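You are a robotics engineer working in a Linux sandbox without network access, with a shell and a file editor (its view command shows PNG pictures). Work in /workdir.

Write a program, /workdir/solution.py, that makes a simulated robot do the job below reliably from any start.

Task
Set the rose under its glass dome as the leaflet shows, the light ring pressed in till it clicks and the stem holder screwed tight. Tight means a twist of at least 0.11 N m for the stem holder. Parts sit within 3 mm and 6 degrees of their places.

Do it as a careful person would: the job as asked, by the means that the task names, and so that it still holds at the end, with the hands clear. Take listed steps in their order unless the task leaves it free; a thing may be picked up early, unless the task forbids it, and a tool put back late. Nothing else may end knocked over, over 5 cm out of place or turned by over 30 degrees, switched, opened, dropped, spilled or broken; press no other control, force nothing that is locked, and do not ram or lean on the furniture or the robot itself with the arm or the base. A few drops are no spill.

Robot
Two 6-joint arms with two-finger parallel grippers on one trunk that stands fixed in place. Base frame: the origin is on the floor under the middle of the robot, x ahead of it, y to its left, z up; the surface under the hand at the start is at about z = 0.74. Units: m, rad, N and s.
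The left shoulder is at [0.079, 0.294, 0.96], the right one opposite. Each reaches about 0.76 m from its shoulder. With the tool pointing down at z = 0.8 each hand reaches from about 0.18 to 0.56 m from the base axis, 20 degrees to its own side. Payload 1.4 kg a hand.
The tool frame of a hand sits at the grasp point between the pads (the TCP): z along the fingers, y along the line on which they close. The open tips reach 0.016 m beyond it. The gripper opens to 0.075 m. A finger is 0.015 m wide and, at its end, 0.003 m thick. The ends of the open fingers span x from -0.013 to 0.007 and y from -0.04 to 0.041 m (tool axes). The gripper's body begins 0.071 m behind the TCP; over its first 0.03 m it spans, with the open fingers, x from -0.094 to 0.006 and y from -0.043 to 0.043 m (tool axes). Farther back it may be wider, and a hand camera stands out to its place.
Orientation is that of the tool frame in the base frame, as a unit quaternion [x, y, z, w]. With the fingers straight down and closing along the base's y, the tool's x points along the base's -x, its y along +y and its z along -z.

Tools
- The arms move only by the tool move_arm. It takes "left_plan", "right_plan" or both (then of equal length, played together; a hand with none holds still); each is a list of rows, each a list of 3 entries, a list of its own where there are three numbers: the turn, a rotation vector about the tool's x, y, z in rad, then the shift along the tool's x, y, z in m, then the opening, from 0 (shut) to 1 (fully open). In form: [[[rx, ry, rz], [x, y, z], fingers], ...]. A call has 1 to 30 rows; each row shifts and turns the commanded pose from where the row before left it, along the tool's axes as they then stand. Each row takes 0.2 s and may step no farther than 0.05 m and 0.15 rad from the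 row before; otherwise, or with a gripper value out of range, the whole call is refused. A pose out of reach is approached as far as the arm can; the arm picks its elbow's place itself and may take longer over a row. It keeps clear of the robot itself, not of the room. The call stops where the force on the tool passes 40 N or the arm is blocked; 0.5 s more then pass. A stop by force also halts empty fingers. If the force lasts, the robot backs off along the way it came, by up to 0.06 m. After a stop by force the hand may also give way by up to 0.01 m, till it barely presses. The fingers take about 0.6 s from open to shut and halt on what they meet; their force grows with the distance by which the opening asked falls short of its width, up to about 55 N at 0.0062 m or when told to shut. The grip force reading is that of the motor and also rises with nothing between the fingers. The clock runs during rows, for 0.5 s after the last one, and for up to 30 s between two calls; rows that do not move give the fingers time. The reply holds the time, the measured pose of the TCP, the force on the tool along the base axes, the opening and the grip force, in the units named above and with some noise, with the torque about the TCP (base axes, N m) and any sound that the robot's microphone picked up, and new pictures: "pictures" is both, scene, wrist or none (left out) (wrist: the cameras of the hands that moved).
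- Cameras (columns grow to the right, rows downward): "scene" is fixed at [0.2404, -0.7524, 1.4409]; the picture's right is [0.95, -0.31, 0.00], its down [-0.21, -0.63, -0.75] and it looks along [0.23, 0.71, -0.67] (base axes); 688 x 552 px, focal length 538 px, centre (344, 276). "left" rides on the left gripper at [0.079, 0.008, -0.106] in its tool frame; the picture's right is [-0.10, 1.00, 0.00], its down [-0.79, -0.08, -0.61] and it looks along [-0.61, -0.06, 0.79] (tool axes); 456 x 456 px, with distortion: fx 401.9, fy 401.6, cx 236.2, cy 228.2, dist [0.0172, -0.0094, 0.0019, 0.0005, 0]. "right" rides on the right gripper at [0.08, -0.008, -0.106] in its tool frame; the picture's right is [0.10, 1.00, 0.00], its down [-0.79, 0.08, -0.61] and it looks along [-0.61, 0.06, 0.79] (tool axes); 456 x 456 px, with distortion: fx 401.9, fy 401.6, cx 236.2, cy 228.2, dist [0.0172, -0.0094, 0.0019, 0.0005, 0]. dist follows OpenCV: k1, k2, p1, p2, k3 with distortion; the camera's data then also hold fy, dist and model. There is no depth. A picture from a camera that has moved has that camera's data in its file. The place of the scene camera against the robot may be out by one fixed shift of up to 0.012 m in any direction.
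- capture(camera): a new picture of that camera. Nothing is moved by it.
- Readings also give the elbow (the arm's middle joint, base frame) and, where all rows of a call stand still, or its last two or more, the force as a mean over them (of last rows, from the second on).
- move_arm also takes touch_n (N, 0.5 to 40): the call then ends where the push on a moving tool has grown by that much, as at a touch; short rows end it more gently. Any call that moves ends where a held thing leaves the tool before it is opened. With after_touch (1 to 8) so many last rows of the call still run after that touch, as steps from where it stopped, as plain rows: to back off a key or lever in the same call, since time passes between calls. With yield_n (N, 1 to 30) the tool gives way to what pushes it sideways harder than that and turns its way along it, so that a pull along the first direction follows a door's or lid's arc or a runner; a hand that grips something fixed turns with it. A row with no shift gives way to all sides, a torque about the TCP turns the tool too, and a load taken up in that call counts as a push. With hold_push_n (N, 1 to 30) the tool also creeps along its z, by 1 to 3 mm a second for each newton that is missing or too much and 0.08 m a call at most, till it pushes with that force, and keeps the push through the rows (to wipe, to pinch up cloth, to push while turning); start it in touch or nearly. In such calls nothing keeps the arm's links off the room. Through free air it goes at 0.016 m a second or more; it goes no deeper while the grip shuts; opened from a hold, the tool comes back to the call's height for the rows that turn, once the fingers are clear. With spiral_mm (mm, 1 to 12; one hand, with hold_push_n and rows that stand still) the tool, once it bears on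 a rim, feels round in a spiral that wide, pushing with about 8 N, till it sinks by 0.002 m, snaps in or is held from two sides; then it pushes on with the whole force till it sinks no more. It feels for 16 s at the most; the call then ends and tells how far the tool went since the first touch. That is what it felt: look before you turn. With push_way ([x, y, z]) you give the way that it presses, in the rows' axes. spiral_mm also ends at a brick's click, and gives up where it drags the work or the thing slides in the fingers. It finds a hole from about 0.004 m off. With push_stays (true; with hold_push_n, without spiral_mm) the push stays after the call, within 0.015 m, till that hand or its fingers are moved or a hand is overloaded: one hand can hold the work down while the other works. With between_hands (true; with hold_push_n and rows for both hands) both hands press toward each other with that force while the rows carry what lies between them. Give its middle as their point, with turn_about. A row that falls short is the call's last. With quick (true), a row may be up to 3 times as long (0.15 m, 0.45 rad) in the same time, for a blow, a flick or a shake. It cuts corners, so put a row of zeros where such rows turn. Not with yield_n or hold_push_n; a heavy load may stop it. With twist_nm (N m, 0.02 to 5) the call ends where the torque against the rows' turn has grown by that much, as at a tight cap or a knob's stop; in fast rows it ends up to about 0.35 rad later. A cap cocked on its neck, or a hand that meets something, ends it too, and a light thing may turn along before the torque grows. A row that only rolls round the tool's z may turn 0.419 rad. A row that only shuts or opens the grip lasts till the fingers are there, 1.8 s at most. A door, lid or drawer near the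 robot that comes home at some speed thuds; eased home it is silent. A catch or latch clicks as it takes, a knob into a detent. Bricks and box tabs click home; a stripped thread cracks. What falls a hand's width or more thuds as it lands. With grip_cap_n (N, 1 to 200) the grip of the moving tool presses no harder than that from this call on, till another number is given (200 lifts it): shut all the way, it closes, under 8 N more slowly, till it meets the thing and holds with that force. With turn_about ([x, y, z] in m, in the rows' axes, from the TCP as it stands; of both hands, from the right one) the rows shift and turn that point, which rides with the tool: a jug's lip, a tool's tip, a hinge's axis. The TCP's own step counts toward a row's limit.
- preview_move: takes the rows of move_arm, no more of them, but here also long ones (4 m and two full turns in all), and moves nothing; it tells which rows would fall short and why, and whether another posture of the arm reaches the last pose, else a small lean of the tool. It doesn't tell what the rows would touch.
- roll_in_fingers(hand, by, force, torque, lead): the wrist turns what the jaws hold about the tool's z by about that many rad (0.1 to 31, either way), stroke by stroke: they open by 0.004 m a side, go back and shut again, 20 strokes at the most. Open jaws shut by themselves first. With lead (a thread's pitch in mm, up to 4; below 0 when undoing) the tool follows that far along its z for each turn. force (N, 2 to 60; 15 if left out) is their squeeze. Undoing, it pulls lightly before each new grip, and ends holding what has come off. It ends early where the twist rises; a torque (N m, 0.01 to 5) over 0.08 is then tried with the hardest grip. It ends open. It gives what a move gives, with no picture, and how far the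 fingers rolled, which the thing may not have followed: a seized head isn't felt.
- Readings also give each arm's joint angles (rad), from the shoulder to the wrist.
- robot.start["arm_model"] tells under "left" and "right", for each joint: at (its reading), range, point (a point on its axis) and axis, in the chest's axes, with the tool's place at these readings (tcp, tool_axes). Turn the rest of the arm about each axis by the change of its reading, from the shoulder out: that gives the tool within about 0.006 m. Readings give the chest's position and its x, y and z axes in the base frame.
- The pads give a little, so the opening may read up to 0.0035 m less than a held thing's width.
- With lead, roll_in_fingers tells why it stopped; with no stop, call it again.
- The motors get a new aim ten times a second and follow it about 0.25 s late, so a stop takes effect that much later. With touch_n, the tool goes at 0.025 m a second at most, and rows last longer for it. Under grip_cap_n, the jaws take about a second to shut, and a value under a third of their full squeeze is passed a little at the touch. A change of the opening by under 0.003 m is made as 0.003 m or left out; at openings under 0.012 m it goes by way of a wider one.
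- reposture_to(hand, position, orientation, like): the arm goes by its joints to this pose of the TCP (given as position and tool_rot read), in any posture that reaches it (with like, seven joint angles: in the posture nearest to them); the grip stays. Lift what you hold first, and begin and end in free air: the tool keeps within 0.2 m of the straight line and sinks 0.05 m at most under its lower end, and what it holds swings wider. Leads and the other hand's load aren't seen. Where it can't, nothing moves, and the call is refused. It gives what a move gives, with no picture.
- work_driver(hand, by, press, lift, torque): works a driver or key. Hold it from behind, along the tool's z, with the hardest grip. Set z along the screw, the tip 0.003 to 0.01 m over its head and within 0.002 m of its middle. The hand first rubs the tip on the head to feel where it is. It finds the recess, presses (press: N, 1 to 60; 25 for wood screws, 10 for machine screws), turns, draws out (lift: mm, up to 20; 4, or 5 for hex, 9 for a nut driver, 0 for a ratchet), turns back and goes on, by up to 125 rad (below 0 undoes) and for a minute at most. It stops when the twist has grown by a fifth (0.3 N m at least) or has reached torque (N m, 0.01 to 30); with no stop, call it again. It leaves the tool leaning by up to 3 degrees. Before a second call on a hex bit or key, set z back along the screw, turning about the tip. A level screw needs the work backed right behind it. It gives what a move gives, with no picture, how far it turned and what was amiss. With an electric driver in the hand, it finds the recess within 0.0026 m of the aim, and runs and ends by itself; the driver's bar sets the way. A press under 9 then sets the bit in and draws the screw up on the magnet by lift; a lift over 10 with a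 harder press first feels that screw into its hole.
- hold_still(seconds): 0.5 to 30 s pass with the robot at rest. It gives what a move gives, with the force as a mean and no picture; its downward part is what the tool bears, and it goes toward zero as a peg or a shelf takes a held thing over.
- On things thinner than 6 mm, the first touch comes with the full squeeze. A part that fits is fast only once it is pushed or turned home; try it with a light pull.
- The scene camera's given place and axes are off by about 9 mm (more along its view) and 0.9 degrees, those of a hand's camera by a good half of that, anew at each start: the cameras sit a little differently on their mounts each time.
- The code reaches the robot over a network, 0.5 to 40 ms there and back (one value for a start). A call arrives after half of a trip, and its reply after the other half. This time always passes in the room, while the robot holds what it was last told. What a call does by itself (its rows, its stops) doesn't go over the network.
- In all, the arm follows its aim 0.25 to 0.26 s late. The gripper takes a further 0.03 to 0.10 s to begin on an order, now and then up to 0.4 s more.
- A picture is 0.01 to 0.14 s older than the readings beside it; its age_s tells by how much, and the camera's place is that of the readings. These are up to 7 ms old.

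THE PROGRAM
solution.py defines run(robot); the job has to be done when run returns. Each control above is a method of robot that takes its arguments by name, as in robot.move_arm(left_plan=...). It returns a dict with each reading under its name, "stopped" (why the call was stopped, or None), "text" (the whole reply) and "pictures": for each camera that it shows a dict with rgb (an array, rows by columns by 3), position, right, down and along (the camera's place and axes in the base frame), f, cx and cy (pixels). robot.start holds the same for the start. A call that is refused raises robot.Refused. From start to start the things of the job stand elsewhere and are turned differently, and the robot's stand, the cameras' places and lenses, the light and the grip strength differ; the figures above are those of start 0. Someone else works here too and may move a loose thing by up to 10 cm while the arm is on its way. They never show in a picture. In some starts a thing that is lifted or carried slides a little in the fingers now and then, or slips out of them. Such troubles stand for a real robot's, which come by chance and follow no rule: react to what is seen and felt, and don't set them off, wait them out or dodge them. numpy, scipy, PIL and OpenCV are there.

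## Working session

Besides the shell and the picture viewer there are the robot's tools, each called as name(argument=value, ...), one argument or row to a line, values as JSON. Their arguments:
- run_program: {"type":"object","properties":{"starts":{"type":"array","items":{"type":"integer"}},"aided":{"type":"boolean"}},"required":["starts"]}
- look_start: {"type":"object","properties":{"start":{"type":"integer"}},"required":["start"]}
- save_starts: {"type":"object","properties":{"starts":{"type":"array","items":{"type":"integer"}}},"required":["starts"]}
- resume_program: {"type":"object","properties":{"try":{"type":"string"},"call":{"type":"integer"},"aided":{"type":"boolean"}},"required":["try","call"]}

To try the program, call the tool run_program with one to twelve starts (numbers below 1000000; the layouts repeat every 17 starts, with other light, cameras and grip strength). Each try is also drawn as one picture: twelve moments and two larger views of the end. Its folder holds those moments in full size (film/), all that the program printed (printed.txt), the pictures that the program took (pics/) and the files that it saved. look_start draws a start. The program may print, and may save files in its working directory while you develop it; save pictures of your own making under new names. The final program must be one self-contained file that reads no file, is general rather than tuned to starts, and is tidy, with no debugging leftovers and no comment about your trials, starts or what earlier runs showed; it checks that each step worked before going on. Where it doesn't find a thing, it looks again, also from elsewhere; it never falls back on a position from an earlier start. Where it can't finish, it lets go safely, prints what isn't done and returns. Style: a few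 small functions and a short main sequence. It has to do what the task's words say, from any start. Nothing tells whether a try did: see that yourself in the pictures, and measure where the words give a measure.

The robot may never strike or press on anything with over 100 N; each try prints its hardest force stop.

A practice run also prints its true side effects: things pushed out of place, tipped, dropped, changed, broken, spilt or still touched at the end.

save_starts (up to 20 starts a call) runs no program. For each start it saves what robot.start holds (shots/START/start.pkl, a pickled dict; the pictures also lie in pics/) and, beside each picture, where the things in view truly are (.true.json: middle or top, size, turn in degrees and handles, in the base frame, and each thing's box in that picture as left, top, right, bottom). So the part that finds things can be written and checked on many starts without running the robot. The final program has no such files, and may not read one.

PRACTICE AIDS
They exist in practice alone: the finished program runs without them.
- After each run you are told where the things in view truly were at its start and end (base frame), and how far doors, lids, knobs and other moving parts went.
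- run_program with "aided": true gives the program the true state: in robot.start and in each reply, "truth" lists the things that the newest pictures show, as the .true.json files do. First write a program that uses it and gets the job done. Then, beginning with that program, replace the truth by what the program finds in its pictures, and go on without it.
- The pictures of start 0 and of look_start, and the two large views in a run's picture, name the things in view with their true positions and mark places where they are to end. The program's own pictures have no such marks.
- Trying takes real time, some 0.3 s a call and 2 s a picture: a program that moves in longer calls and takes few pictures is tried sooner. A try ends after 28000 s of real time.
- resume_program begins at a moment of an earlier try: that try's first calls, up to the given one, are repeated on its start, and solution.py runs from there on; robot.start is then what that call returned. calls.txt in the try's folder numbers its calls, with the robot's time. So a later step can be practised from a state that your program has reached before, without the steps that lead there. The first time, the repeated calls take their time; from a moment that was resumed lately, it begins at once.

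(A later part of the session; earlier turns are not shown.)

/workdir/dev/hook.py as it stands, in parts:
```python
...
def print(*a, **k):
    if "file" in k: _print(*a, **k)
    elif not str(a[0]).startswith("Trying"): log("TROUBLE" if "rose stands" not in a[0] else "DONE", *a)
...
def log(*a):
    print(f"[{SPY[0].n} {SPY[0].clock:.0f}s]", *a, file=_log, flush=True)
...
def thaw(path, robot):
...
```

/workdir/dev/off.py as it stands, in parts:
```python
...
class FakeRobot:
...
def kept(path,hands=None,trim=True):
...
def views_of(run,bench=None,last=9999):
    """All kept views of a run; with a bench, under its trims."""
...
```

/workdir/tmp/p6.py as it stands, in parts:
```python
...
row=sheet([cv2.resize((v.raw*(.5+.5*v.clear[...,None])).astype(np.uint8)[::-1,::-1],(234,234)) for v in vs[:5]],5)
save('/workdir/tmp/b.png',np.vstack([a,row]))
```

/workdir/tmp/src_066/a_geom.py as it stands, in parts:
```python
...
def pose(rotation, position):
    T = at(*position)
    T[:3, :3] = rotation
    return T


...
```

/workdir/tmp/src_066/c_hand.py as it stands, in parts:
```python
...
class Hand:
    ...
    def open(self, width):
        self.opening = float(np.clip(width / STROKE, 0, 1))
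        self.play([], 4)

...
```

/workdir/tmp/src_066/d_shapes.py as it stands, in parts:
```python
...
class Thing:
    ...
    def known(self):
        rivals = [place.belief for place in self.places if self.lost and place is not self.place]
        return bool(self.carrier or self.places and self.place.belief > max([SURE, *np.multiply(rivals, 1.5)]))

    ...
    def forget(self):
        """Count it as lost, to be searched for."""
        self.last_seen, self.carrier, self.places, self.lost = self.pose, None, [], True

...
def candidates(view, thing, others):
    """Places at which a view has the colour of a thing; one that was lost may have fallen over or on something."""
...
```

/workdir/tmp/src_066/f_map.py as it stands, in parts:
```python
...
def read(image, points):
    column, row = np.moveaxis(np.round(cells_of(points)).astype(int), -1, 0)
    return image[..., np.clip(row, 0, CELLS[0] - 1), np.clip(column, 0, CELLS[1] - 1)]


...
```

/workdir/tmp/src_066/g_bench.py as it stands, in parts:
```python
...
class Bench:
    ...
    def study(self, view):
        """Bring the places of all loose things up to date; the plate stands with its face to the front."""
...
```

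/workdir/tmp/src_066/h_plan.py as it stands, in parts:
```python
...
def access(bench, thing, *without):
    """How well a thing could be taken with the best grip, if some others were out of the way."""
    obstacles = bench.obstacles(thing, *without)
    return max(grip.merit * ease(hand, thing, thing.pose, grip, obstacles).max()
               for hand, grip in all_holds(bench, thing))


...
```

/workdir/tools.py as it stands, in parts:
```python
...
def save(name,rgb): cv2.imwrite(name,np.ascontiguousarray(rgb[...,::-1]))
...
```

```bash
cd /workdir; sed -n 1,95p src/d_shapes.py; cat src/h_plan.py
```

```text
# ---------------------------------------------------------------- the things on the table

SURE = 40  # the belief above which a thing counts as found


def leaf(x_side, y_side):
    """Corners of one of the sprig's four leaves."""
    base, tip = np.array([9.4, 4.1, 1.6]), np.array([35.7, 15.9, 6.2])
    widths = ((0, 0.3), (0.15, 0.75), (0.38, 1), (0.6, 0.85), (0.8, 0.48), (1, 0))
    return np.array([base + (tip - base) * along + np.multiply(edge, wide) for along, wide in widths
                     for edge in ((-4.2, 9.4, 1.8), (4.2, -9.4, 1.8))]) * (x_side, y_side, 1) / 1000


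# A way in which a thing can lie on the table: its pose, the turn about the vertical after which it
# looks the same again (degrees), how good it is for putting the thing down, and what it stands in.
# Rests with a merit under 1 are those that a thing comes to by falling.
Rest = namedtuple("Rest", "pose period merit stand", defaults=(1, []))


class Place:
    """A spot where a thing may be, how sure that is, and the sightings of it."""

    def __init__(self, spot, rest, belief=0.0):
        self.spot, self.rest, self.belief, self.sightings = spot, rest, belief, []


class Thing:
    """Something that is recognised by its shape; the first piece's material is what it is sought by.

    A loose thing has `places`; one that is held or built in has a `carrier` and a pose `offset` from it.
    `home` is the place of its stand, if it has one; `mark` is the piece that tells which way it faces.
    """

    def __init__(self, name, shape, *rests, mark=None):
        self.name, self.shape, self.rests, self.mark = name, shape, rests, mark
        self.places, self.carrier, self.offset, self.home = [], None, None, None
        self.last_seen, self.lost = at(0.45, 0, TABLE), False
        self.grip, self.fitter, self.tries, self.done = None, None, Counter(), False
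        self.corners = np.vstack([corners for _, corners in shape])
        lying = np.vstack([corners for _, corners in self.lying(rests[0])])
        self.radius, self.height = norm(lying[:, :2], axis=1).max(), lying[:, 2].max()

    @property
    def place(self):
        return max(self.places, key=lambda place: place.belief, default=None)

    @property
    def known(self):
        rivals = [place.belief for place in self.places if self.lost and place is not self.place]
        return bool(self.carrier or self.places and self.place.belief > max([SURE, *np.multiply(rivals, 1.5)]))

    @property
    def pose(self):
        if self.carrier:
            return self.carrier.pose @ self.offset
        return self.place.spot @ self.place.rest.pose if self.places else self.last_seen

    @property
    def seated(self):
        """Whether it is on the plinth or in its stand."""
        return isinstance(self.carrier, Thing) or bool(self.places and self.place.rest.stand)

    def forget(self):
        """Count it as lost, to be searched for."""
        self.last_seen, self.carrier, self.places, self.lost = self.pose, None, [], True

    def in_sight(self, sunk):
        """The shape, less the foot if that is sunk in a stand or a slot."""
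        foot = 0.008 if sunk and self.rests[0].stand else 0
        return [(material, np.maximum(corners, (-1, -1, foot))) for material, corners in self.shape]

    def lying(self, rest):
        """The shape as it rests on the table."""
        return [(material, apply(rest.pose, corners)) for material, corners in self.in_sight(rest.stand)] + rest.stand

    def solids(self):
        return [apply(self.pose, corners) for _, corners in self.shape]

    def stand_solids(self):
        return [apply(self.home.spot, corners) for _, corners in self.home.rest.stand] if self.home else []


def level(T, floor=TABLE):
    """The pose on a floor that lies under T and faces the same way."""
    return at(T[0, 3], T[1, 3], floor) @ rz(heading(T[:3, 0]))


def make_things():
    """The parts with their measures, and the small block that stands among them."""
    upright, over = np.eye(4), ry(np.pi / 2)
    cap = [(47.85 * np.cos(a), 99.6 + 41.6 * np.sin(a)) for a in np.linspace(0, 1.4, 7)]
    bloom = (8.7, 47), (16, 51), (19.9, 57), (21.3, 64), (19.4, 72), (16.6, 79), (9.7, 84)
    plate = (18.5, 0), (20, 2), (20, 22), (16, 27)
    things = [
        Thing("plinth", [("marble", lathe((68, 4), (68, 26), (66.8, 27.3), n=72)),
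# ---------------------------------------------------------------- choosing grips and ways

class Grip:
    """A tool pose on a part: the pads close on its axis at a height, from a yaw and with a tilt,
    and the tips reach `depth` beyond it; it may be rolled, or set off along the yaw (mm and degrees)."""

    def __init__(self, height, width, opening, yaw, tilt, merit=1.0, depth=5, roll=0, ahead=0):
        self.pose = (rz(radians(yaw)) @ at(ahead / 1000, 0, height / 1000) @ pointing(0, radians(tilt))
                     @ rz(radians(roll)) @ at(-0.002, 0, depth / 1000 - 0.016))
        self.width, self.opening, self.tilt, self.merit = width / 1000, opening / 1000, tilt, merit


class Handling:
    """How a part is handled: the turn in degrees that leaves it the same, the squeeze, its seat on
    the plinth, the heights above that (mm) at which it is lined up, and its grips. `push` is the force
    at which it counts as caught; a part with a `gap` is held at that width."""

    def __init__(self, period, force, seat, stages, grips, push=4, gap=0.0):
        self.turns, self.force, self.seat, self.grips = rz(around(period)), force, seat, grips
        self.push, self.gap = push, gap
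        *self.stages, self.entry, self.proud = np.array(stages) / 1000
        self.lift = max(self.stages[0], 0.03)
        self.stages = [height for height in self.stages if height < 0.1]


def easy(tilt, best=10):
    """The merit of a grip by its tilt."""
    return 1 - abs(tilt - best) / 120


ORDER = ["ring", "moss", "holder", "sprig", "rose", "dome", "plate"]
TILTS = (-15, 0, 15, 25, 35, 42, 47, 52)
HEAVY, SOFT = ("plinth", "dome"), ("moss", "sprig", "rose")
HANDLING = {
    "plinth": Handling(360, 55, None, (30, 0, 0),
                       [Grip(44, 5, 30, yaw, tilt, easy(2 * tilt, 0))
                        for yaw in range(0, 360, 20) for tilt in (0, 15, 30, 42, 52)]),
    "ring": Handling(15, 15, at(z=0.024), (42, 4, 1), [Grip(10, 58, 75, 0, tilt, easy(tilt)) for tilt in TILTS]),
    "moss": Handling(15, 4, at(z=0.024), (43, 29, 0), [Grip(19, 38, 56, 0, tilt, easy(tilt)) for tilt in TILTS]
                     + [Grip(17, 38, 56, 0, tilt, 0.3) for tilt in (-42, -90, 90, -120, 120)]),
    "holder": Handling(15, 30, at(z=0.048), (22, 5, 4),
                       [Grip(25, 13.5, 36, 0, tilt, 0.5 if tilt else 1)
                        for tilt in (0, 30, -33, -40, 48, 55, 62, 70, 85, 105)]
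                       + [Grip(6, 25.8, 44, 0, tilt, 0.45) for tilt in (-70, -90, -105, -125, 125, 140, 150)]
                       + [Grip(6, 25.8, 46, 0, 140, 0.15, roll=roll) for roll in (-30, 30)]
                       + [Grip(17, 34, 50, 0, tilt, 0.15, 3, roll) for tilt in (95, 110) for roll in (-90, 90)]),
    "sprig": Handling(180, 9, at(z=0.059), (36, 23, 0),
                      [Grip(13, 20.7, 42, yaw, tilt, easy(tilt) * (1 if min(yaw, 180 - yaw) < 25 else 0.5))
                       for yaw in range(0, 180, 20) for tilt in TILTS], gap=0.0199),
    "rose": Handling(15, 4, at(z=0.060), (38, 22, 0),
                     [Grip(62, 40, 62, 0, tilt, easy(abs(tilt), 62))
                      for tilt in (-140, -130, -110, -90, -70, -55, -45, 50, 56, 62, 68, 74, 90, 110, 130, 140)]),
    "dome": Handling(15, 55, at(z=0.021), (152, 64, 18, 8, 0),
                     [Grip(158, 21, 50, 0, tilt, easy(tilt, 50), 6 + tilt / 10) for tilt in (20, 30, 40, 50, 60, 70)]
                     + [Grip(158, 21, 50, 0, tilt, 0.3, 9) for tilt in (-60, -45, -32, 80, 90, 100, 110)]),
    "plate": Handling(360, 15, at(0, -0.056, 0.029), (24, 7, 0),
                      [Grip(19, 40, 54, 90, tilt, 1 if tilt > 45 else 0.8) for tilt in (48, 54, 30, 15, 0)]
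                      + [Grip(13, 40, 54, 90, tilt, 0.4, 3.5 - abs(tilt - 90) / 10) for tilt in (54, 70, 90, 110, 125)]
                      + [Grip(13, 40, 54, 90, tilt, 0.3, 2.5, 180) for tilt in (70, 90, 110)]
                      + [Grip(13, 27, 41, 90, 90, 0.3, 2.5, roll) for roll in (-90, 90)], push=8)}
FLANGE_GRIP = Grip(9, 25.8, 50, 0, 0)
SEATING_TILTS = {"holder": (0, 0), "sprig": (-15, 42), "dome": (20, 70), "plate": (48, 70)}


def seats_with(thing, grip):
    """Whether a part can be put in its seat with a grip: the holder is turned, and the plate passes the dome."""
    least, most = SEATING_TILTS.get(thing.name, (-180, 180))
    return least <= grip.tilt <= most


def ease(hand, thing, poses, grip, obstacles):
    """How well a hand can hold a thing at and above some poses, for each of its turns: 0 to 1."""
    handling = HANDLING[thing.name]
    beside_dome = thing.name == "plate" and poses[..., 2, 3].min() > TABLE + 0.022  # closer than the map can tell
    askew = thing.name == "rose" or isinstance(thing.carrier, Thing)
    tools = poses[..., None, :, :] @ handling.turns @ grip.pose
    score = np.maximum(1 - np.abs(tools[..., 2, 1]) * (1.8 if askew else 3.5), 0)
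    for height in (0, handling.lift):
        q, room = hand.solve(at(z=height) @ tools[score > 0])
        marks = np.clip((room - 0.02) / 0.3, 0, 1) * (1 - 0.12 * np.abs(q[:, 4:]).sum(1))
        fingers, rest = gaps(hand, q[marks > 0], grip.opening, obstacles, 0.01 * beside_dome)
        marks[marks > 0] *= np.clip(fingers / 0.008, 0, 1) ** 0.7 * np.clip((rest - 0.002) / 0.025, 0, 1) ** 0.7
        score[score > 0] = np.minimum(score[score > 0], marks)
    return score


def access(bench, thing, *without):
    """How well a thing could be taken with the best grip, if some others were out of the way."""
    obstacles = bench.obstacles(thing, *without)
    return max(grip.merit * ease(hand, thing, thing.pose, grip, obstacles).max()
               for hand, grip in all_holds(bench, thing))


def free_spots(bench, thing, step):
    """Spots on the table where a thing fits, and how roomy and far from the edges they are: 0 to 1."""
    def depth(region):
        return cv2.distanceTransform(region.astype(np.uint8), cv2.DIST_L2, 5)[::step, ::step] * CELL

    spare = depth((bench.obstacles(thing).layers[0] == 0) & (bench.top > 0)) - thing.radius
    spots = GROUND[::step, ::step]
    reach = np.minimum(*[norm(spots - shoulder(side)[:2], axis=-1) for side in (1, -1)])
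    good = (spare > 0.008) & (reach < 0.58) & (np.abs(spots[..., 1]) < 0.45)
    return at(*spots[good].T, TABLE), np.minimum(spare[good] / 0.03, 1) * np.minimum(depth(bench.top)[good] / 0.16, 1)


def stopovers(bench, thing):
    """Where a thing can be put down on its way: the pose it is let go in, the one it ends in, and their merit."""
    spots, room = free_spots(bench, thing, 9)
    best = np.argsort(0.5 * norm(spots[:, :2, 3] - (0.38, 0), axis=1) - room)[:80:2]
    let_go, ends, merits = [], [], []
    for rest in (rest for rest in thing.rests if rest.merit and not rest.stand):
        tipped = thing.name == "holder" and not rest.period
        for yaw in around(30)[:12 if tipped or rest.period else 1]:
            ends.append(spots[best] @ rz(yaw) @ rest.pose)
            let_go.append(ends[-1] @ at(z=0.0034) @ ry(0.26) if tipped else ends[-1])
            merits.append(rest.merit * room[best])
    return np.concatenate(let_go), np.concatenate(ends), np.concatenate(merits)


def all_holds(bench, thing):
    return [(hand, grip) for hand in bench.hands for grip in HANDLING[thing.name].grips]


def free_turns(hand, holder, seat, obstacles):
    """The longest clockwise run of turns through which a hand can take the holder in its seat."""
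    free = np.tile(ease(hand, holder, at(*seat[:3, 3]), FLANGE_GRIP, obstacles) > 0.1, 2)
    run = max(np.split(np.arange(len(free)), np.flatnonzero(np.diff(free)) + 1), key=lambda run: free[run].sum())
    return radians(15 * run[free[run]][::-1])


def seating_ease(thing, holds, goals, obstacles):
    """How well each of some holds can put a thing at each of its goals, and turn the holder on its stud."""
    marks = np.array([ease(hand, thing, goals, grip, obstacles).max(-1) * seats_with(thing, grip)
                      for hand, grip in holds])
    if thing.name == "holder" and goals[0, 2, 3] > TABLE + 0.03:
        for k in np.flatnonzero(marks.any(1)):
            marks[k] *= np.clip((len(free_turns(holds[k][0], thing, goals[0], obstacles)) - 4) / 8, 0, 1)
    return marks


def relays(bench, thing, holds, goals, obstacles):
    """Poses at which a thing can be put down for a new grip, and how well each hold gets it to a goal by them."""
    (let_go, ends, merit), everyone = stopovers(bench, thing), all_holds(bench, thing)
    putting = np.array([ease(hand, thing, let_go, grip, obstacles).max(-1) for hand, grip in everyone]) * merit
    picking = np.array([ease(hand, thing, ends, grip, obstacles).max(-1) * grip.merit for hand, grip in everyone])
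    onward = last = seating_ease(thing, everyone, goals, obstacles).max(1)
    for _ in range(2):
        value = putting * 0.15 * (picking * onward[:, None]).max(0)
        onward = np.maximum(last, value.max(1))
    return let_go, value[[everyone.index(hold) for hold in holds]]


def plan(bench, thing, goals):
    """The next move of a thing towards any of some poses, by way of the table if need be.

    Gives the hand, the grip, the poses at which the thing is taken and let go, and whether that is a goal.
    """
    handling, obstacles = HANDLING[thing.name], bench.obstacles(thing)
    if thing.carrier in bench.hands:
        holds, taking = [(thing.carrier, thing.grip)], np.ones((1, 1))
    else:
        holds = all_holds(bench, thing)
        taking = np.array([ease(hand, thing, thing.pose, grip, obstacles) * grip.merit * 0.7 ** thing.tries[hand, grip]
                           for hand, grip in holds])
    fallen = thing.name in HEAVY and lean(thing.pose) > 0.5
    targets, worth = goals, seating_ease(thing, holds, goals, obstacles) * (not fallen)
    if (taking.max(1) * worth.max(1)).max() < 0.06:
        let_go, value = relays(bench, thing, holds, goals, obstacles)
        targets, worth = np.concatenate([goals, let_go]), np.c_[worth, value]
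    total = taking.max(1)[:, None] * worth
    if not total.any():
        raise Trouble(f"no way to move the {thing.name}")
    k, target = np.unravel_index(total.argmax(), total.shape)
    hand, grip = holds[k]
    landing = targets[target] @ handling.turns[ease(hand, thing, targets[target], grip, obstacles).argmax()]
    return hand, grip, thing.pose @ handling.turns[taking[k].argmax()], landing, target < len(goals)


def choose_site(bench):
    """Poses for the plinth at which the hands can best fit all the parts, the nearer the better."""
    plinth, (spots, merit) = bench.plinth, free_spots(bench, bench.plinth, 5)
    spots, merit = np.concatenate([[at(*plinth.pose[:3, 3])], spots]), np.r_[1, merit]
    farther = cdist(spots[:, :2, 3], [shoulder(1)[:2], shoulder(-1)[:2]]).max(1)
    merit *= np.exp(-2 * norm(spots[:, :3, 3] - plinth.pose[:3, 3], axis=1) - 7 * np.maximum(farther - 0.48, 0))
    yaws = heading(plinth.pose[:3, 0]) + around(15)
    score = merit[:, None] * (0.85 + 0.15 * np.cos(around(15)))
    for name in ("holder", "plate", "dome", "rose", "ring", "moss"):
        best = np.argsort(-score.max(1))[:400 if name == "holder" else 60]
        spots, score, part, handling = spots[best], score[best], bench.things[name], HANDLING[name]
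        obstacles = bench.obstacles(plinth, *[bench.things[other] for other in ORDER[:ORDER.index(name) + 1]])
        seats = spots[:, None] @ rz(yaws if name == "plate" else yaws[:1]) @ handling.seat
        marks = 0
        for hand in bench.hands:
            for grip in (grip for grip in handling.grips if seats_with(part, grip)):
                taking = max(grip.merit * ease(hand, part, part.pose, grip, obstacles).max(), 0.08 * grip.merit)
                seating = ease(hand, part, seats, grip, obstacles)
                marks = np.maximum(marks, seating.mean(-1) ** 1.5 if name == "holder" else taking * seating.max(-1))
        score = score * marks
    if not score.any():
        raise Trouble("no room for the plinth within reach")
    k, yaw = np.nonzero(score > 0.85 * score.max())
    return spots[k] @ rz(yaws[yaw])
```

```bash
cd /workdir; ./r 071_start592 265 440 170 | grep -v "  *plinth " | head -70; echo; ./r 071_start573 1000 1150 170 | grep -v " plinth " | head -60
```

```text
265  plan moss left 1 0.0 0.47 0.09 True
272  v272 l moss: -0.6 -0.6 -0.3 0 0 0.6 n=118 s=1.00 w=0.99
286  grip moss w 36.5 F 1.9 off 1.5 -0 -1 -0.1 -0 -0.4
288  plan moss left 1 0.0 0.47 0.09 True
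292  v292 l moss in hand: -1.2 0.6 -6.9 1.1 -0.3 2.4 n=111 s=0.97 w=0.83
298  v298 l plinth: 1 1 -0.9 -0.1 -0 -0 n=357 s=0.74 w=0.71
301  v301 r plinth: 3.4 1.3 -4.3 0 0.6 -0.4 n=228 s=0.49 w=1.00
301  v298 l moss part: 0.4 -0.2 0.8 -0.4 -1 0.7 n=157 s=0.96 w=0.81
301  v301 r moss part: 0.4 -0.2 0.8 -0.4 -1 0.7 n=157 s=0.96 w=0.81
301  miss 0.2 -1.4 44.1 0.2 -0.8 0.4 T:-1-2 y100 t1 z67-92
314  v314 l plinth: 0.3 0.1 0.5 0.1 0 0.1 n=347 s=0.70 w=0.72
314  line 1.8 -0.39 1.54
316  v316 l plinth: -0.5 -0 0.3 0 0.1 0.2 n=345 s=0.69 w=0.72
316  line -0.54 0.53 0.08
318  v318 l plinth: -0.3 0.3 0.3 0.1 0.1 0.2 n=353 s=0.70 w=0.72
318  line -0.54 0.54 0.08
320  v320 l plinth: -0.2 1.2 0.1 0.1 0.1 0.4 n=350 s=0.69 w=0.72
320  line -0.83 0.55 0.68
322  v322 l plinth: -0.4 0.3 0.4 0.1 0.1 0.4 n=337 s=0.67 w=0.72
322  line -0.8 0.57 0.68
324  v324 l plinth: -0.3 0.1 1 0.1 0.1 0.3 n=352 s=0.70 w=0.72
324  line 0.8 -0.12 1.58
326  v326 l plinth: -0.4 0.5 0.7 0 0 0.3 n=332 s=0.66 w=0.72
326  line -0.44 0.33 0.58
332  down 2.5 0.3 30 -0.1 -0.1 -0.2 4.3 -2.5 5.3 T:4-0 y101 t8 z51-82
336  v336 l plinth: -0.7 -0.8 1 0 -0 0.1 n=351 s=0.72 w=0.71
337  v337 r plinth: 3.5 1.9 -5 0.1 0.6 -0.4 n=227 s=0.49 w=1.00
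337  v336 l moss part: 1.4 -1.2 0.8 -2.8 -4 4.1 n=152 s=0.96 w=0.79
337  v337 r moss part: 1.4 -1.2 0.8 -2.8 -4 4.1 n=152 s=0.96 w=0.79
337  miss 4.8 1 43.4 -0.4 -5.1 3.9 T:31 y101 t8 z64-95
337  AGAIN out of the left arms reach
339  plan moss left 1 0.0 0.47 0.09 True
341  AGAIN out of the left arms reach
349  AGAIN stopped in row 10 left hand: the held thing left the tool
362  plan moss left 8 42.0 0.47 0.09 True
368  v368 l moss: -0.2 -1.7 0.5 -0 -0 -0.9 n=132 s=0.98 w=0.99
382  grip moss w 36.8 F 6.6 off 1.6 0 -0.3 -0.2 0.2 -0.2
383  plan moss left 8 42.0 0.47 0.09 True
385  AGAIN stopped in row 8 left hand: the held thing left the tool

1000  v1000 r plinth: -1.8 -1.7 -3.2 0.5 -0.2 -1.4 n=242 s=0.56 w=0.97
1000  v999 l sprig part: 3.9 4.7 -1 6.4 -1.7 2.7 n=77 s=0.73 w=0.47
1000  v1000 r sprig part: 3.9 4.7 -1 6.4 -1.7 2.7 n=77 s=0.73 w=0.47
1000  miss 1.6 -0.6 33 -1.9 13.2 3.1 T:11 y3 t15 z82-116
1011  v1011 l plinth: -1 -1.9 -1.9 -0.5 0.2 1.3 n=190 s=0.36 w=0.60
1011  line 1.08 -0.49 -0.47
1013  v1013 l plinth: -0.9 -2 -1.8 -0.4 0.3 1.8 n=191 s=0.37 w=0.60
1013  line -0.57 0.25 0.07
1030  v1030 l sprig in hand: -2.8 -1.5 1.6 -6.3 1.9 2.1 n=35 s=0.56 w=0.55
1031  v1031 l plinth: -1.1 -2 -0.8 0.3 -0.3 0.4 n=272 s=0.39 w=0.81
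1032  v1032 r plinth: -0.6 0.3 -2.7 0.3 0 -1.9 n=230 s=0.55 w=0.94
1032  v1031 l sprig part: -3.9 -5.7 1.5 1.4 -2.3 -3.6 n=61 s=0.65 w=0.51
1032  v1032 r sprig part: -3.9 -5.7 1.5 1.4 -2.3 -3.6 n=61 s=0.65 w=0.51
1032  started 7.6 -1.9 19 2.5 -4.7 -2.2 T:-11 y0 t1 z74-91
1036  v1036 l plinth: 0.2 -0.4 0.9 -0.7 0.4 1.2 n=191 s=0.37 w=0.58
1037  v1037 r plinth: -1.3 0.4 -3.1 0.7 -0.2 -2.9 n=254 s=0.58 w=0.97
1037  v1036 l sprig part: 5.6 4.7 -2.5 5.3 -1.1 2.4 n=72 s=0.73 w=0.46
1037  v1037 r sprig part: 5.6 4.7 -2.5 5.3 -1.1 2.4 n=72 s=0.73 w=0.46
1037  miss 2.9 -0.4 30.8 0.5 1.1 -1.1 T:-11 y0 t2 z88-105
1048  v1048 l plinth: -0.2 -0 -1.3 -0.3 0.3 1.8 n=204 s=0.37 w=0.64
1048  line 0.2 -0.03 0.81
1076  v1076 l sprig in hand: -2.5 -0.7 2.9 -4.4 3.8 -1.4 n=29 s=0.54 w=0.43
1077  v1077 l plinth: -5.4 -6.5 -2.7 2.2 -0.6 -3.7 n=143 s=0.21 w=0.81
1078  v1078 r plinth: 5.5 7.7 -1.2 -0.4 0.1 0.4 n=246 s=0.57 w=0.96
1078  v1077 l sprig part: -6.8 -11.4 4.6 3.9 -2.5 -15.7 n=39 s=0.39 w=0.52
1078  v1078 r sprig part: -6.8 -11.4 4.6 3.9 -2.5 -15.7 n=39 s=0.39 w=0.52
1078  started 9.5 0.8 29.5 -1.4 -7.3 -13 T:-14 y3 t2 z81-97
1081  v1081 l plinth: 4.6 6.9 1.7 0.4 -0.4 1.7 n=183 s=0.32 w=0.65
1082  v1082 r plinth: 1.5 1.4 -3.3 -0.6 0.3 -1.3 n=244 s=0.56 w=0.96
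1082  v1081 l sprig part: -3.9 2.1 0.5 3.5 -1.8 15.6 n=52 s=0.50 w=0.54
1082  v1082 r sprig part: -3.9 2.1 0.5 3.5 -1.8 15.6 n=52 s=0.50 w=0.54
1082  miss 17.4 -3.5 32.7 -1.5 -4.7 1 T:03 y3 t2 z81-98
1095  v1095 l plinth: 0.4 -0 -1.2 -1.1 0.1 -0.6 n=227 s=0.34 w=0.82
1095  line 0.52 0.81 -2.88
1097  v1097 l plinth: 0.9 0.6 -1.7 -1 0 -0.5 n=231 s=0.35 w=0.82
1097  line 0.24 0.25 -2.49
1115  v1115 l sprig in hand: -1.2 -0 -2.2 2.4 -1.7 8.9 n=29 s=0.29 w=0.80
1116  v1116 l plinth: -4.5 -6.8 -2.9 1.3 -0.8 -3.2 n=162 s=0.25 w=0.84
1117  v1117 r plinth: 7.3 9.2 -1.6 -1 0.6 1.5 n=242 s=0.56 w=0.96
1117  v1116 l sprig part: 2.4 6 -4.3 2.1 0.6 12.8 n=43 s=0.32 w=0.67
1117  v1117 r sprig part: 2.4 6 -4.3 2.1 0.6 12.8 n=43 s=0.32 w=0.67
1117  started -14.7 -2.3 23.9 -1.6 -5.3 16.6 T:-156 y0 t8 z76-101
1121  v1121 l plinth: 5.9 8.9 2.9 -0.2 -0.6 3.5 n=187 s=0.29 w=0.78
1122  v1122 r plinth: 2.1 0.7 -5 -0.9 0.8 -2.2 n=245 s=0.56 w=0.98
1122  v1121 l sprig part: 4.3 7.6 -2 -2.7 0.6 1.7 n=44 s=0.28 w=0.75
1122  v1122 r sprig part: 4.3 7.6 -2 -2.7 0.6 1.7 n=44 s=0.28 w=0.75
1122  miss -13.3 -2 28.2 -1.5 -7.8 14.6 T:-157 y0 t8 z80-105
1122  AGAIN out of the left arms reach
1131  v1131 l sprig in hand: 0.9 -0.2 -0.1 0.6 0.1 2.5 n=27 s=0.26 w=0.74
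1132  AGAIN stopped in row 2 left hand: the force on the tool passed its limit at 48 N the readings are from after the stop
1135  plan sprig left 12 35.0 0.46 -0.03 True
1135  AGAIN out of the left arms reach
1138  plan sprig left 12 35.0 0.46 -0.03 True
1138  AGAIN out of the left arms reach
1144  v1144 l sprig in hand: -1.2 -2.7 0.6 -1.1 0.8 -3.3 n=24 s=0.22 w=0.79
1145  AGAIN stopped in row 2 left hand: the force on the tool passed its limit at 48 N the readings are from after the stop
1148  plan sprig left 12 35.0 0.46 -0.03 True
1148  AGAIN out of the left arms reach
```

```bash
cd /workdir; grep -a " plan sprig.*True" runs/0[4-7]*/log.txt | sed 's/array//g; s/np.float64//g; s/[][(),'"'"']//g' | awk '{split($1,a,"/"); print a[2], $(NF-3)}' | sort | uniq -c | awk '{print $3, $2, $1}' | sort -n | awk '{k=$1; s[k]=s[k]" "$2; n[k]++} END{for(k in s) print k, n[k], (k>=35? s[k]:"")}'; ./r 071_start592 385 900 170 | head -40; ls runs/071_start592/pics | grep png | awk -F_ '$1>383' | head -60 | tr '\n' ' '; cat dev/off.py | head -60
```

```text
25.0 7 
42.0 2  050_start34 071_start539
35.0 14  044_start1 045_start1 047_start1 048_start1 049_start12 050_start35 051_start62 052_start69 052_start79 055_start96 055_start97 071_start539 071_start573 071_start590
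43.0 1  040_start1
0.0 10 
15.0 43 
385  AGAIN stopped in row 8 left hand: the held thing left the tool
475  FUTILE the moss is nowhere to be seen T:-18615 y194 t0 z0-24
476  v476 r plinth: 0 0 0 0 0 0 n=0 s=0.00 w=0.00
477  v477 l plinth: 0 0 0 0 0 0 n=0 s=0.00 w=0.00
480  v480 l plinth: -0.2 1.6 -0.3 -0.3 0.4 0.6 n=355 s=0.62 w=0.99
485  v485 l plinth: 2.7 1.8 -0.4 -0.5 0.5 -0.2 n=412 s=0.65 w=0.99
490  v490 l plinth: 2.9 3 -0.9 -0.4 0.1 -0.2 n=364 s=0.58 w=0.98
490  v480 l moss part: 0 0 0 0 0 0 n=0 s=0.00 w=0.99
490  v485 l moss part: 0 0 0 0 0 0 n=0 s=0.00 w=0.99
490  v490 l moss part: 0 0 0 0 0 0 n=0 s=0.00 w=0.99
490  AGAIN the moss is nowhere to be seen
584  FUTILE the moss is nowhere to be seen T:-18615 y194 t0 z0-24
585  v585 r plinth: 0 0 0 0 0 0 n=0 s=0.00 w=0.00
586  v586 l plinth: 0 0 0 0 0 0 n=0 s=0.00 w=0.00
588  v588 l plinth: -2.1 -2.4 -1 -0.4 0.4 -0.2 n=360 s=0.58 w=1.00
592  v592 l plinth: -3.2 -2.9 -1.2 -0.7 0.5 -0.4 n=317 s=0.56 w=0.99
597  v597 l plinth: -1.7 -2.2 -1.3 0 0.6 2.7 n=134 s=0.26 w=0.99
597  v588 l moss part: 34.2 -57.8 26.1 -12.7 3.3 17.9 n=6 s=0.03 w=0.71
597  v592 l moss part: 34.2 -57.8 26.1 -12.7 3.3 17.9 n=6 s=0.03 w=0.71
597  v597 l moss part: 34.2 -57.8 26.1 -12.7 3.3 17.9 n=6 s=0.03 w=0.71
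597  AGAIN the moss is nowhere to be seen
681  FUTILE the moss is nowhere to be seen T:-18615 y194 t0 z0-24
684  Error _persistbench step thing| ~~~~~~~~^^^^^^^^^^^^^^^^^^^^| File "solution.py" line 2007 in persist| return stepbench thing| File "solution.py" line 1959 in instal
685  END ring=T:0-0 y278 t0 z24-37 moss=T:-18615 y194 t0 z0-24 holder=T:-69376 y50 t105 z-6-28 sprig=T:-163273 y72 t0 z0-15 rose=T:-2258 y231 t90 z-10-51 dome=T:172-232 y
397_right.png 403_left.png 409_left.png 435_right.png 441_left.png 443_left.png 447_left.png 451_left.png 458_right.png 466_left.png 471_left.png 476_left.png 482_right.png 490_left.png 493_left.png 496_left.png 501_left.png 506_left.png 513_right.png 520_left.png 524_left.png 525_right.png 526_left.png 529_left.png 534_left.png 540_left.png 548_right.png 551_right.png 557_left.png 563_right.png 570_left.png 577_right.png 582_left.png 585_left.png 590_left.png 596_right.png 601_left.png 607_right.png 614_left.png 620_right.png 625_left.png 630_right.png 635_left.png 639_left.png 640_right.png 641_left.png 643_left.png 647_left.png 653_left.png 660_right.png 663_right.png 668_left.png 674_right.png 682_left.png 688_right.png 693_left.png 696_left.png 702_left.png 707_right.png 712_left.png """Offline helpers: exec the sources, rebuild kept views."""
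import sys,glob,pickle,time; sys.path.insert(0,'/workdir')
exec(''.join(open(f).read() for f in sorted(glob.glob('/workdir/src/*.py'))))
from tools import load,truth,save,sheet,zoom
np.set_printoptions(precision=2,suppress=True,linewidth=180)
class FakeRobot:
    def __init__(s,start=0): s.start=load(start%17)
def pair(r):
    H={n:Hand(r,n) for n in('left','right')}; H['left'].other,H['right'].other=H['right'],H['left']; return H
def kept(path,hands=None,trim=True):
    o=pickle.load(open(path,'rb'))
    hands=hands or pair(FakeRobot()); h=hands[o['name']]
    h.other.q,h.other.width=o.get('other',(np.array([.6*h.other.side,-.3,.4,-.1,0,0]),.075))
    if trim and 'other_trim' in o: h.other.trim=o['other_trim'].copy()
    h.q,h.width=o['q'],o['width']
    if trim: h.trim=o['trim'].copy()
    v=View(h,o['picture']); v.raw=o['picture']['rgb']; v.truth=o['truth']; v.o=o
    return v
def mm(T):
    v=step_of(T); return np.r_[v[:3]*1e3,np.degrees(v[3:])]
def crop(v,centre,half,k,draw=(),flip=True):
    """Zoomed crop round a world point; draw: list of (pixels, colour)."""
    c=np.round(v.project(np.array(centre,float))).astype(int) if len(centre)==3 else np.array(centre)
    M=np.array([[k,0,-(c[0]-half)*k],[0,k,-(c[1]-half)*k]],float)
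    im=cv2.warpAffine(v.raw,M,(int(2*half*k),int(2*half*k)),flags=cv2.INTER_CUBIC)
    for uv,col in draw:
        for p in np.atleast_2d(uv)@M[:,:2].T+M[:,2]:
            if np.abs(p).max()<5000: cv2.circle(im,(int(round(p[0])),int(round(p[1]))),1,col,-1 if k>3 else 0)
    return np.ascontiguousarray(im[::-1,::-1]) if flip else im
def overlay(v,T,shape,reach=3):
    pts,n,tg,ok,_=match_shape(v,T,shape,reach); uv=v.project(apply(T,pts))
    return [(uv[ok],(0,255,255)),(uv[~ok],(255,0,255))]
def survey(s,run='007'):
    d=f'/workdir/runs/{run}_start{s}'; T,start=pickle.load(open(d+'/truth.pkl','rb')); trims,place=pickle.load(open(d+'/trim.pkl','rb'))
    r=FakeRobot(); r.start=start; hands=pair(r)
    for n in hands: hands[n].trim=trims[n]
    fs=[f for p in ('sl','cl','sr','cr') for f in sorted(glob.glob(d+f'/{p}[0-9].pkl'))]
    return [kept(f,hands,False) for f in fs],T,np.r_[np.array(place[:2])-T['marble plinth']['centre'][:2],0]
def best_views(vs,P,n=3):
    """Views that show the points clear of the fingers, nearest first."""
    out=[]
    for v in vs:
        uv=v.project(P)
        if v.sees(uv).all(): out.append((norm(v.pose[:3,3]-P.mean(0)),v))
    return [v for d,v in sorted(out,key=lambda x:x[0])[:n]]
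_h=open('/workdir/dev/hook.py').read()
exec(_h[_h.index('TRUE ='):_h.index('SPY = [None]')]); exec(_h[_h.index('def thaw'):_h.index('def report')])
def views_of(run,bench=None,last=9999):
    """All kept views of a run; with a bench, under its trims."""
    fs=[f for f in sorted(glob.glob(f'/workdir/runs/{run}/v0*.pkl')+glob.glob(f'/workdir/runs/{run}/v[1-9]*.pkl')) if int(f[-8:-4])<=last]; out=[]
    for f in fs:
        H=pair(FakeRobot())
        if bench:
            for h in bench.hands: H[h.name].trim=h.trim
        v=kept(f,H,not bench); v.n=int(f[-8:-4]); out.append(v)
    return out
```

```bash
cd /workdir; ls runs/071_start592 | tr '\n' ' ' | cut -c1-1500; echo; cat > tmp/q.py <<'E'
from dev.off import *
fs=[f for f in sorted(glob.glob('/workdir/runs/071_start592/v0*.pkl')) if 385<int(f[-8:-4])<476]
print(fs)
ims=[]
for f in fs[:18]:
    v=kept(f); im=np.ascontiguousarray(v.raw[::-1,::-1]); im=cv2.resize(im,(280,280)); cv2.putText(im,f[-8:-4]+v.o['name'][0],(2,14),0,.5,(255,255,0),1); ims.append(im)
while len(ims)%6: ims.append(ims[0]*0)
from PIL import Image
Image.fromarray(np.vstack([np.hstack(ims[i:i+6]) for i in range(0,len(ims),6)])).save('/workdir/tmp/b.png')
E
PYTHONPATH=/workdir python tmp/q.py; sed -n '/^def thaw/,/^def report/p' dev/hook.py
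```

```text
calls.txt f0092_plinth.pkl f0112_plinth.pkl f0149_ring.pkl f0167_ring.pkl f0171_plinth.pkl f0171_ring.pkl f0174_plinth.pkl f0174_ring.pkl f0196_plinth.pkl f0198_plinth.pkl f0200_plinth.pkl f0202_plinth.pkl f0204_plinth.pkl f0206_plinth.pkl f0208_plinth.pkl f0210_plinth.pkl f0272_moss.pkl f0292_moss.pkl f0298_moss.pkl f0298_plinth.pkl f0301_moss.pkl f0301_plinth.pkl f0314_plinth.pkl f0316_plinth.pkl f0318_plinth.pkl f0320_plinth.pkl f0322_plinth.pkl f0324_plinth.pkl f0326_plinth.pkl f0336_moss.pkl f0336_plinth.pkl f0337_moss.pkl f0337_plinth.pkl f0368_moss.pkl f0476_plinth.pkl f0477_plinth.pkl f0480_moss.pkl f0480_plinth.pkl f0485_moss.pkl f0485_plinth.pkl f0490_moss.pkl f0490_plinth.pkl f0585_plinth.pkl f0586_plinth.pkl f0588_moss.pkl f0588_plinth.pkl f0592_moss.pkl f0592_plinth.pkl f0597_moss.pkl f0597_plinth.pkl film film.png log.txt pics plinth.bench printed.txt ring.bench solution.py survey.bench trace.txt v0004.pkl v0006.pkl v0008.pkl v0010.pkl v0012.pkl v0014.pkl v0016.pkl v0018.pkl v0020.pkl v0022.pkl v0025.pkl v0027.pkl v0029.pkl v0031.pkl v0033.pkl v0035.pkl v0038.pkl v0040.pkl v0044.pkl v0046.pkl v0048.pkl v0050.pkl v0052.pkl v0054.pkl v0056.pkl v0058.pkl v0060.pkl v0062.pkl v0065.pkl v0067.pkl v0070.pkl v0072.pkl v0075.pkl v0077.pkl v0079.pkl v0081.pkl v0083.pkl v0085.pkl v0092.pkl v0112.pkl v0132.pkl v0135.pkl v0141.pkl v0149.pkl v0167.pkl v0171.pkl v0174.pkl v0196.pkl v0198.pkl v0200.pkl v0202.pkl v0204.pkl v0206.pkl v0208.pkl v0210.pkl v0265.pkl v0272.pkl v0292.

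def thaw(path, robot):
    class U(pickle.Unpickler):
        def persistent_load(s, k): return robot if k == "robot" else globals()[k]
    with open(path, "rb") as f: bench, n, truth = U(f).load()
    if robot is not None: robot.n, robot.truth = n, truth
    for name, new in make_things().items():
        old = bench.things[name]
        for p in old.places + [old.__dict__.get("home")]:
            if p and not any(p.rest is r for r in new.rests): p.rest = new.rests[[r is p.rest for r in old.rests].index(True)]
        if name == "plate" and old.places and not old.__dict__.get("home") and old.places[0].rest.stand: old.home = old.places[0]
        old.__dict__.update({k: v for k, v in new.__dict__.items() if k not in old.__dict__ or k in ("mark", "shape", "rests", "corners", "radius", "height")})
    for h in bench.hands: h.__dict__.setdefault('heard', [])
    return bench
def report(bench):Traceback (most recent call last):
  File "/workdir/tmp/q.py", line 1, in <module>
    from dev.off import *
  File "/workdir/dev/off.py", line 3, in <module>
    exec(''.join(open(f).read() for f in sorted(glob.glob('/workdir/src/*.py'))))
    ~~~~^^^^^^^^^^^^^^^^^^^^^^^^^^^^^^^^^^^^^^^^^^^^^^^^^^^^^^^^^^^^^^^^^^^^^^^^^
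  File "<string>", line 11, in <module>
ModuleNotFoundError: No module named 'cv2'
```

View /workdir/tmp/b.png

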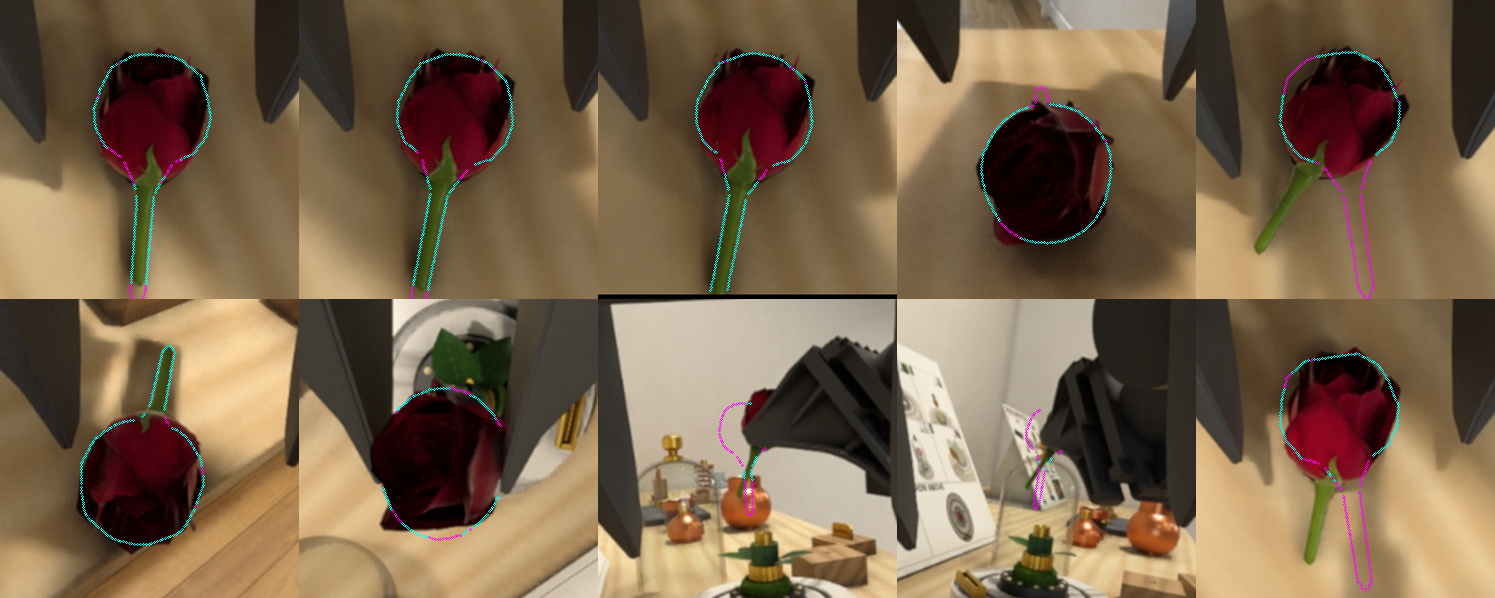

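```bash
cd /workdir; sed -i '1s/.*/exec(open("dev\/off.py").read())/' tmp/q.py; python tmp/q.py
```

```text
['/workdir/runs/071_start592/v0393.pkl', '/workdir/runs/071_start592/v0398.pkl', '/workdir/runs/071_start592/v0400.pkl', '/workdir/runs/071_start592/v0404.pkl', '/workdir/runs/071_start592/v0407.pkl', '/workdir/runs/071_start592/v0414.pkl', '/workdir/runs/071_start592/v0421.pkl', '/workdir/runs/071_start592/v0426.pkl', '/workdir/runs/071_start592/v0430.pkl', '/workdir/runs/071_start592/v0436.pkl', '/workdir/runs/071_start592/v0443.pkl', '/workdir/runs/071_start592/v0446.pkl', '/workdir/runs/071_start592/v0449.pkl', '/workdir/runs/071_start592/v0454.pkl', '/workdir/runs/071_start592/v0458.pkl', '/workdir/runs/071_start592/v0465.pkl', '/workdir/runs/071_start592/v0471.pkl', '/workdir/runs/071_start592/v0475.pkl']
```

View /workdir/tmp/b.png

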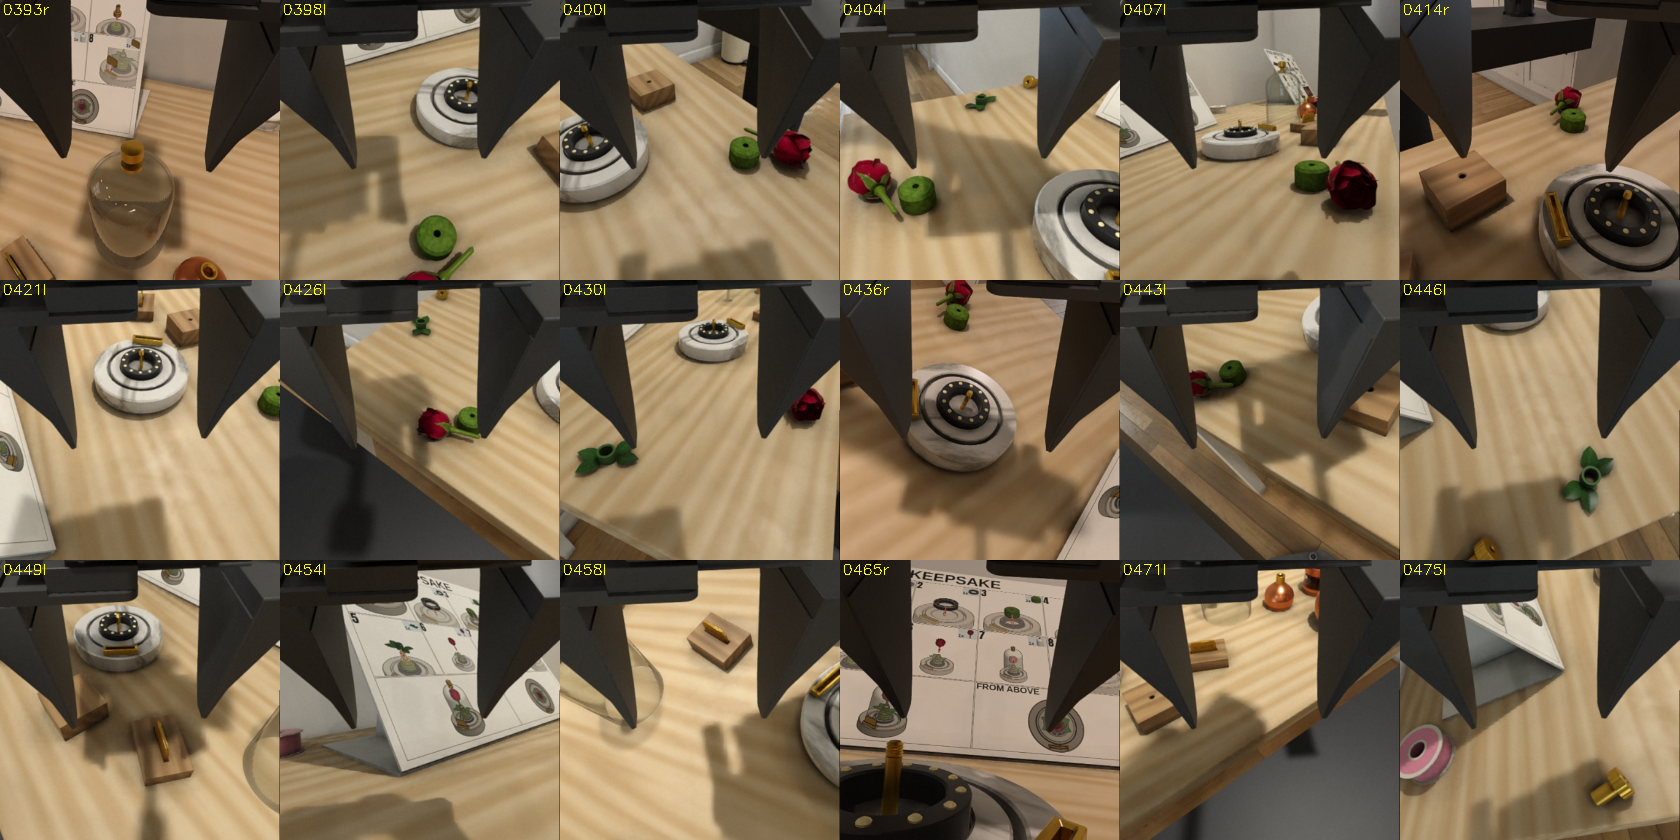

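```bash
cd /workdir; cat > tmp/q2.py <<'E'
import glob,re,collections
S=collections.defaultdict(list)
for f in sorted(glob.glob('runs/0[5-7]*/log.txt')):
    t=open(f,errors='replace').read().replace('np.float64','').replace('array','')
    L=[re.sub(r"[][(),']",' ',l).split() for l in t.splitlines()]
    tilt=None;n=0;sh=[];again=0
    for w in L:
        if len(w)>4 and w[2]=='plan':
            if w[3]=='sprig' and w[-1]=='True': tilt=(w[6]); on=True
            elif tilt and w[3]!='sprig': break
        if tilt and len(w)>3:
            if w[2]=='started': n+=1
            if w[2]=='AGAIN': again+=1
    if tilt: S[tilt].append((f.split('/')[1].replace('_start','/'),n,again))
for k in S: print(k,[(a,b,c) if (b>1 or c or float(k)>20) else b for a,b,c in S[k]])
E
python tmp/q2.py
cat > tmp/q3.py <<'E'
exec(open("dev/off.py").read())
note=log=trace=lambda *a,**k:None
r=FakeRobot(); b=thaw('/workdir/runs/071_start592/ring.bench',r)
m=b.things['moss']; m.forget(); print(b.things['rose'].pose[:3,3],b.things['rose'].radius)
for v in views_of('071_start592',b):
    if 395<v.n<430:
        print(v.n,[(rest.merit,p.round(3)) for rest,p in candidates(v,m,b.known(m))]); b.study(v); print('   ',m.known,[(p.spot[:3,3].round(3),p.rest.merit,round(p.belief)) for p in m.places])
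        if m.known: print('access',access(b,m)); break
E
python tmp/q3.py
```

```text
42.0 [('050/34', 1, 0), ('071/539', 1, 1)]
35.0 [('050/35', 1, 0), ('051/62', 1, 0), ('052/69', 1, 0), ('052/79', 1, 4), ('055/97', 1, 0), ('071/573', 4, 12), ('071/590', 1, 0)]
15.0 [1, 1, ('050/38', 1, 1), 1, 1, 1, 1, 1, ('051/59', 6, 3), ('051/61', 0, 12), 1, ('051/67', 1, 2), 1, 1, ('052/72', 1, 1), ('052/73', 2, 0), 1, ('052/78', 1, 1), 1, 1, ('055/101', 2, 1), 1, ('055/87', 1, 1), 1, 1, 1, ('055/96', 1, 2), ('055/98', 1, 2), ('071/106', 2, 2), 1, 1, 1, 1]
0.0 [('050/41', 2, 1), 1, ('051/60', 1, 2), 1, ('055/88', 1, 1), 1, 1]
25.0 [('051/55', 1, 2), ('052/83', 1, 1)]
[0.32 0.18 0.76] 0.06500769185258004
398 []
    False []
400 []
    False []
404 [(1, array([0.28, 0.22, 0.74])), (0.5, array([0.46, 0.38, 0.74]))]
    False []
407 []
    False []
414 []
    False []
421 []
    False []
426 []
    False []
```

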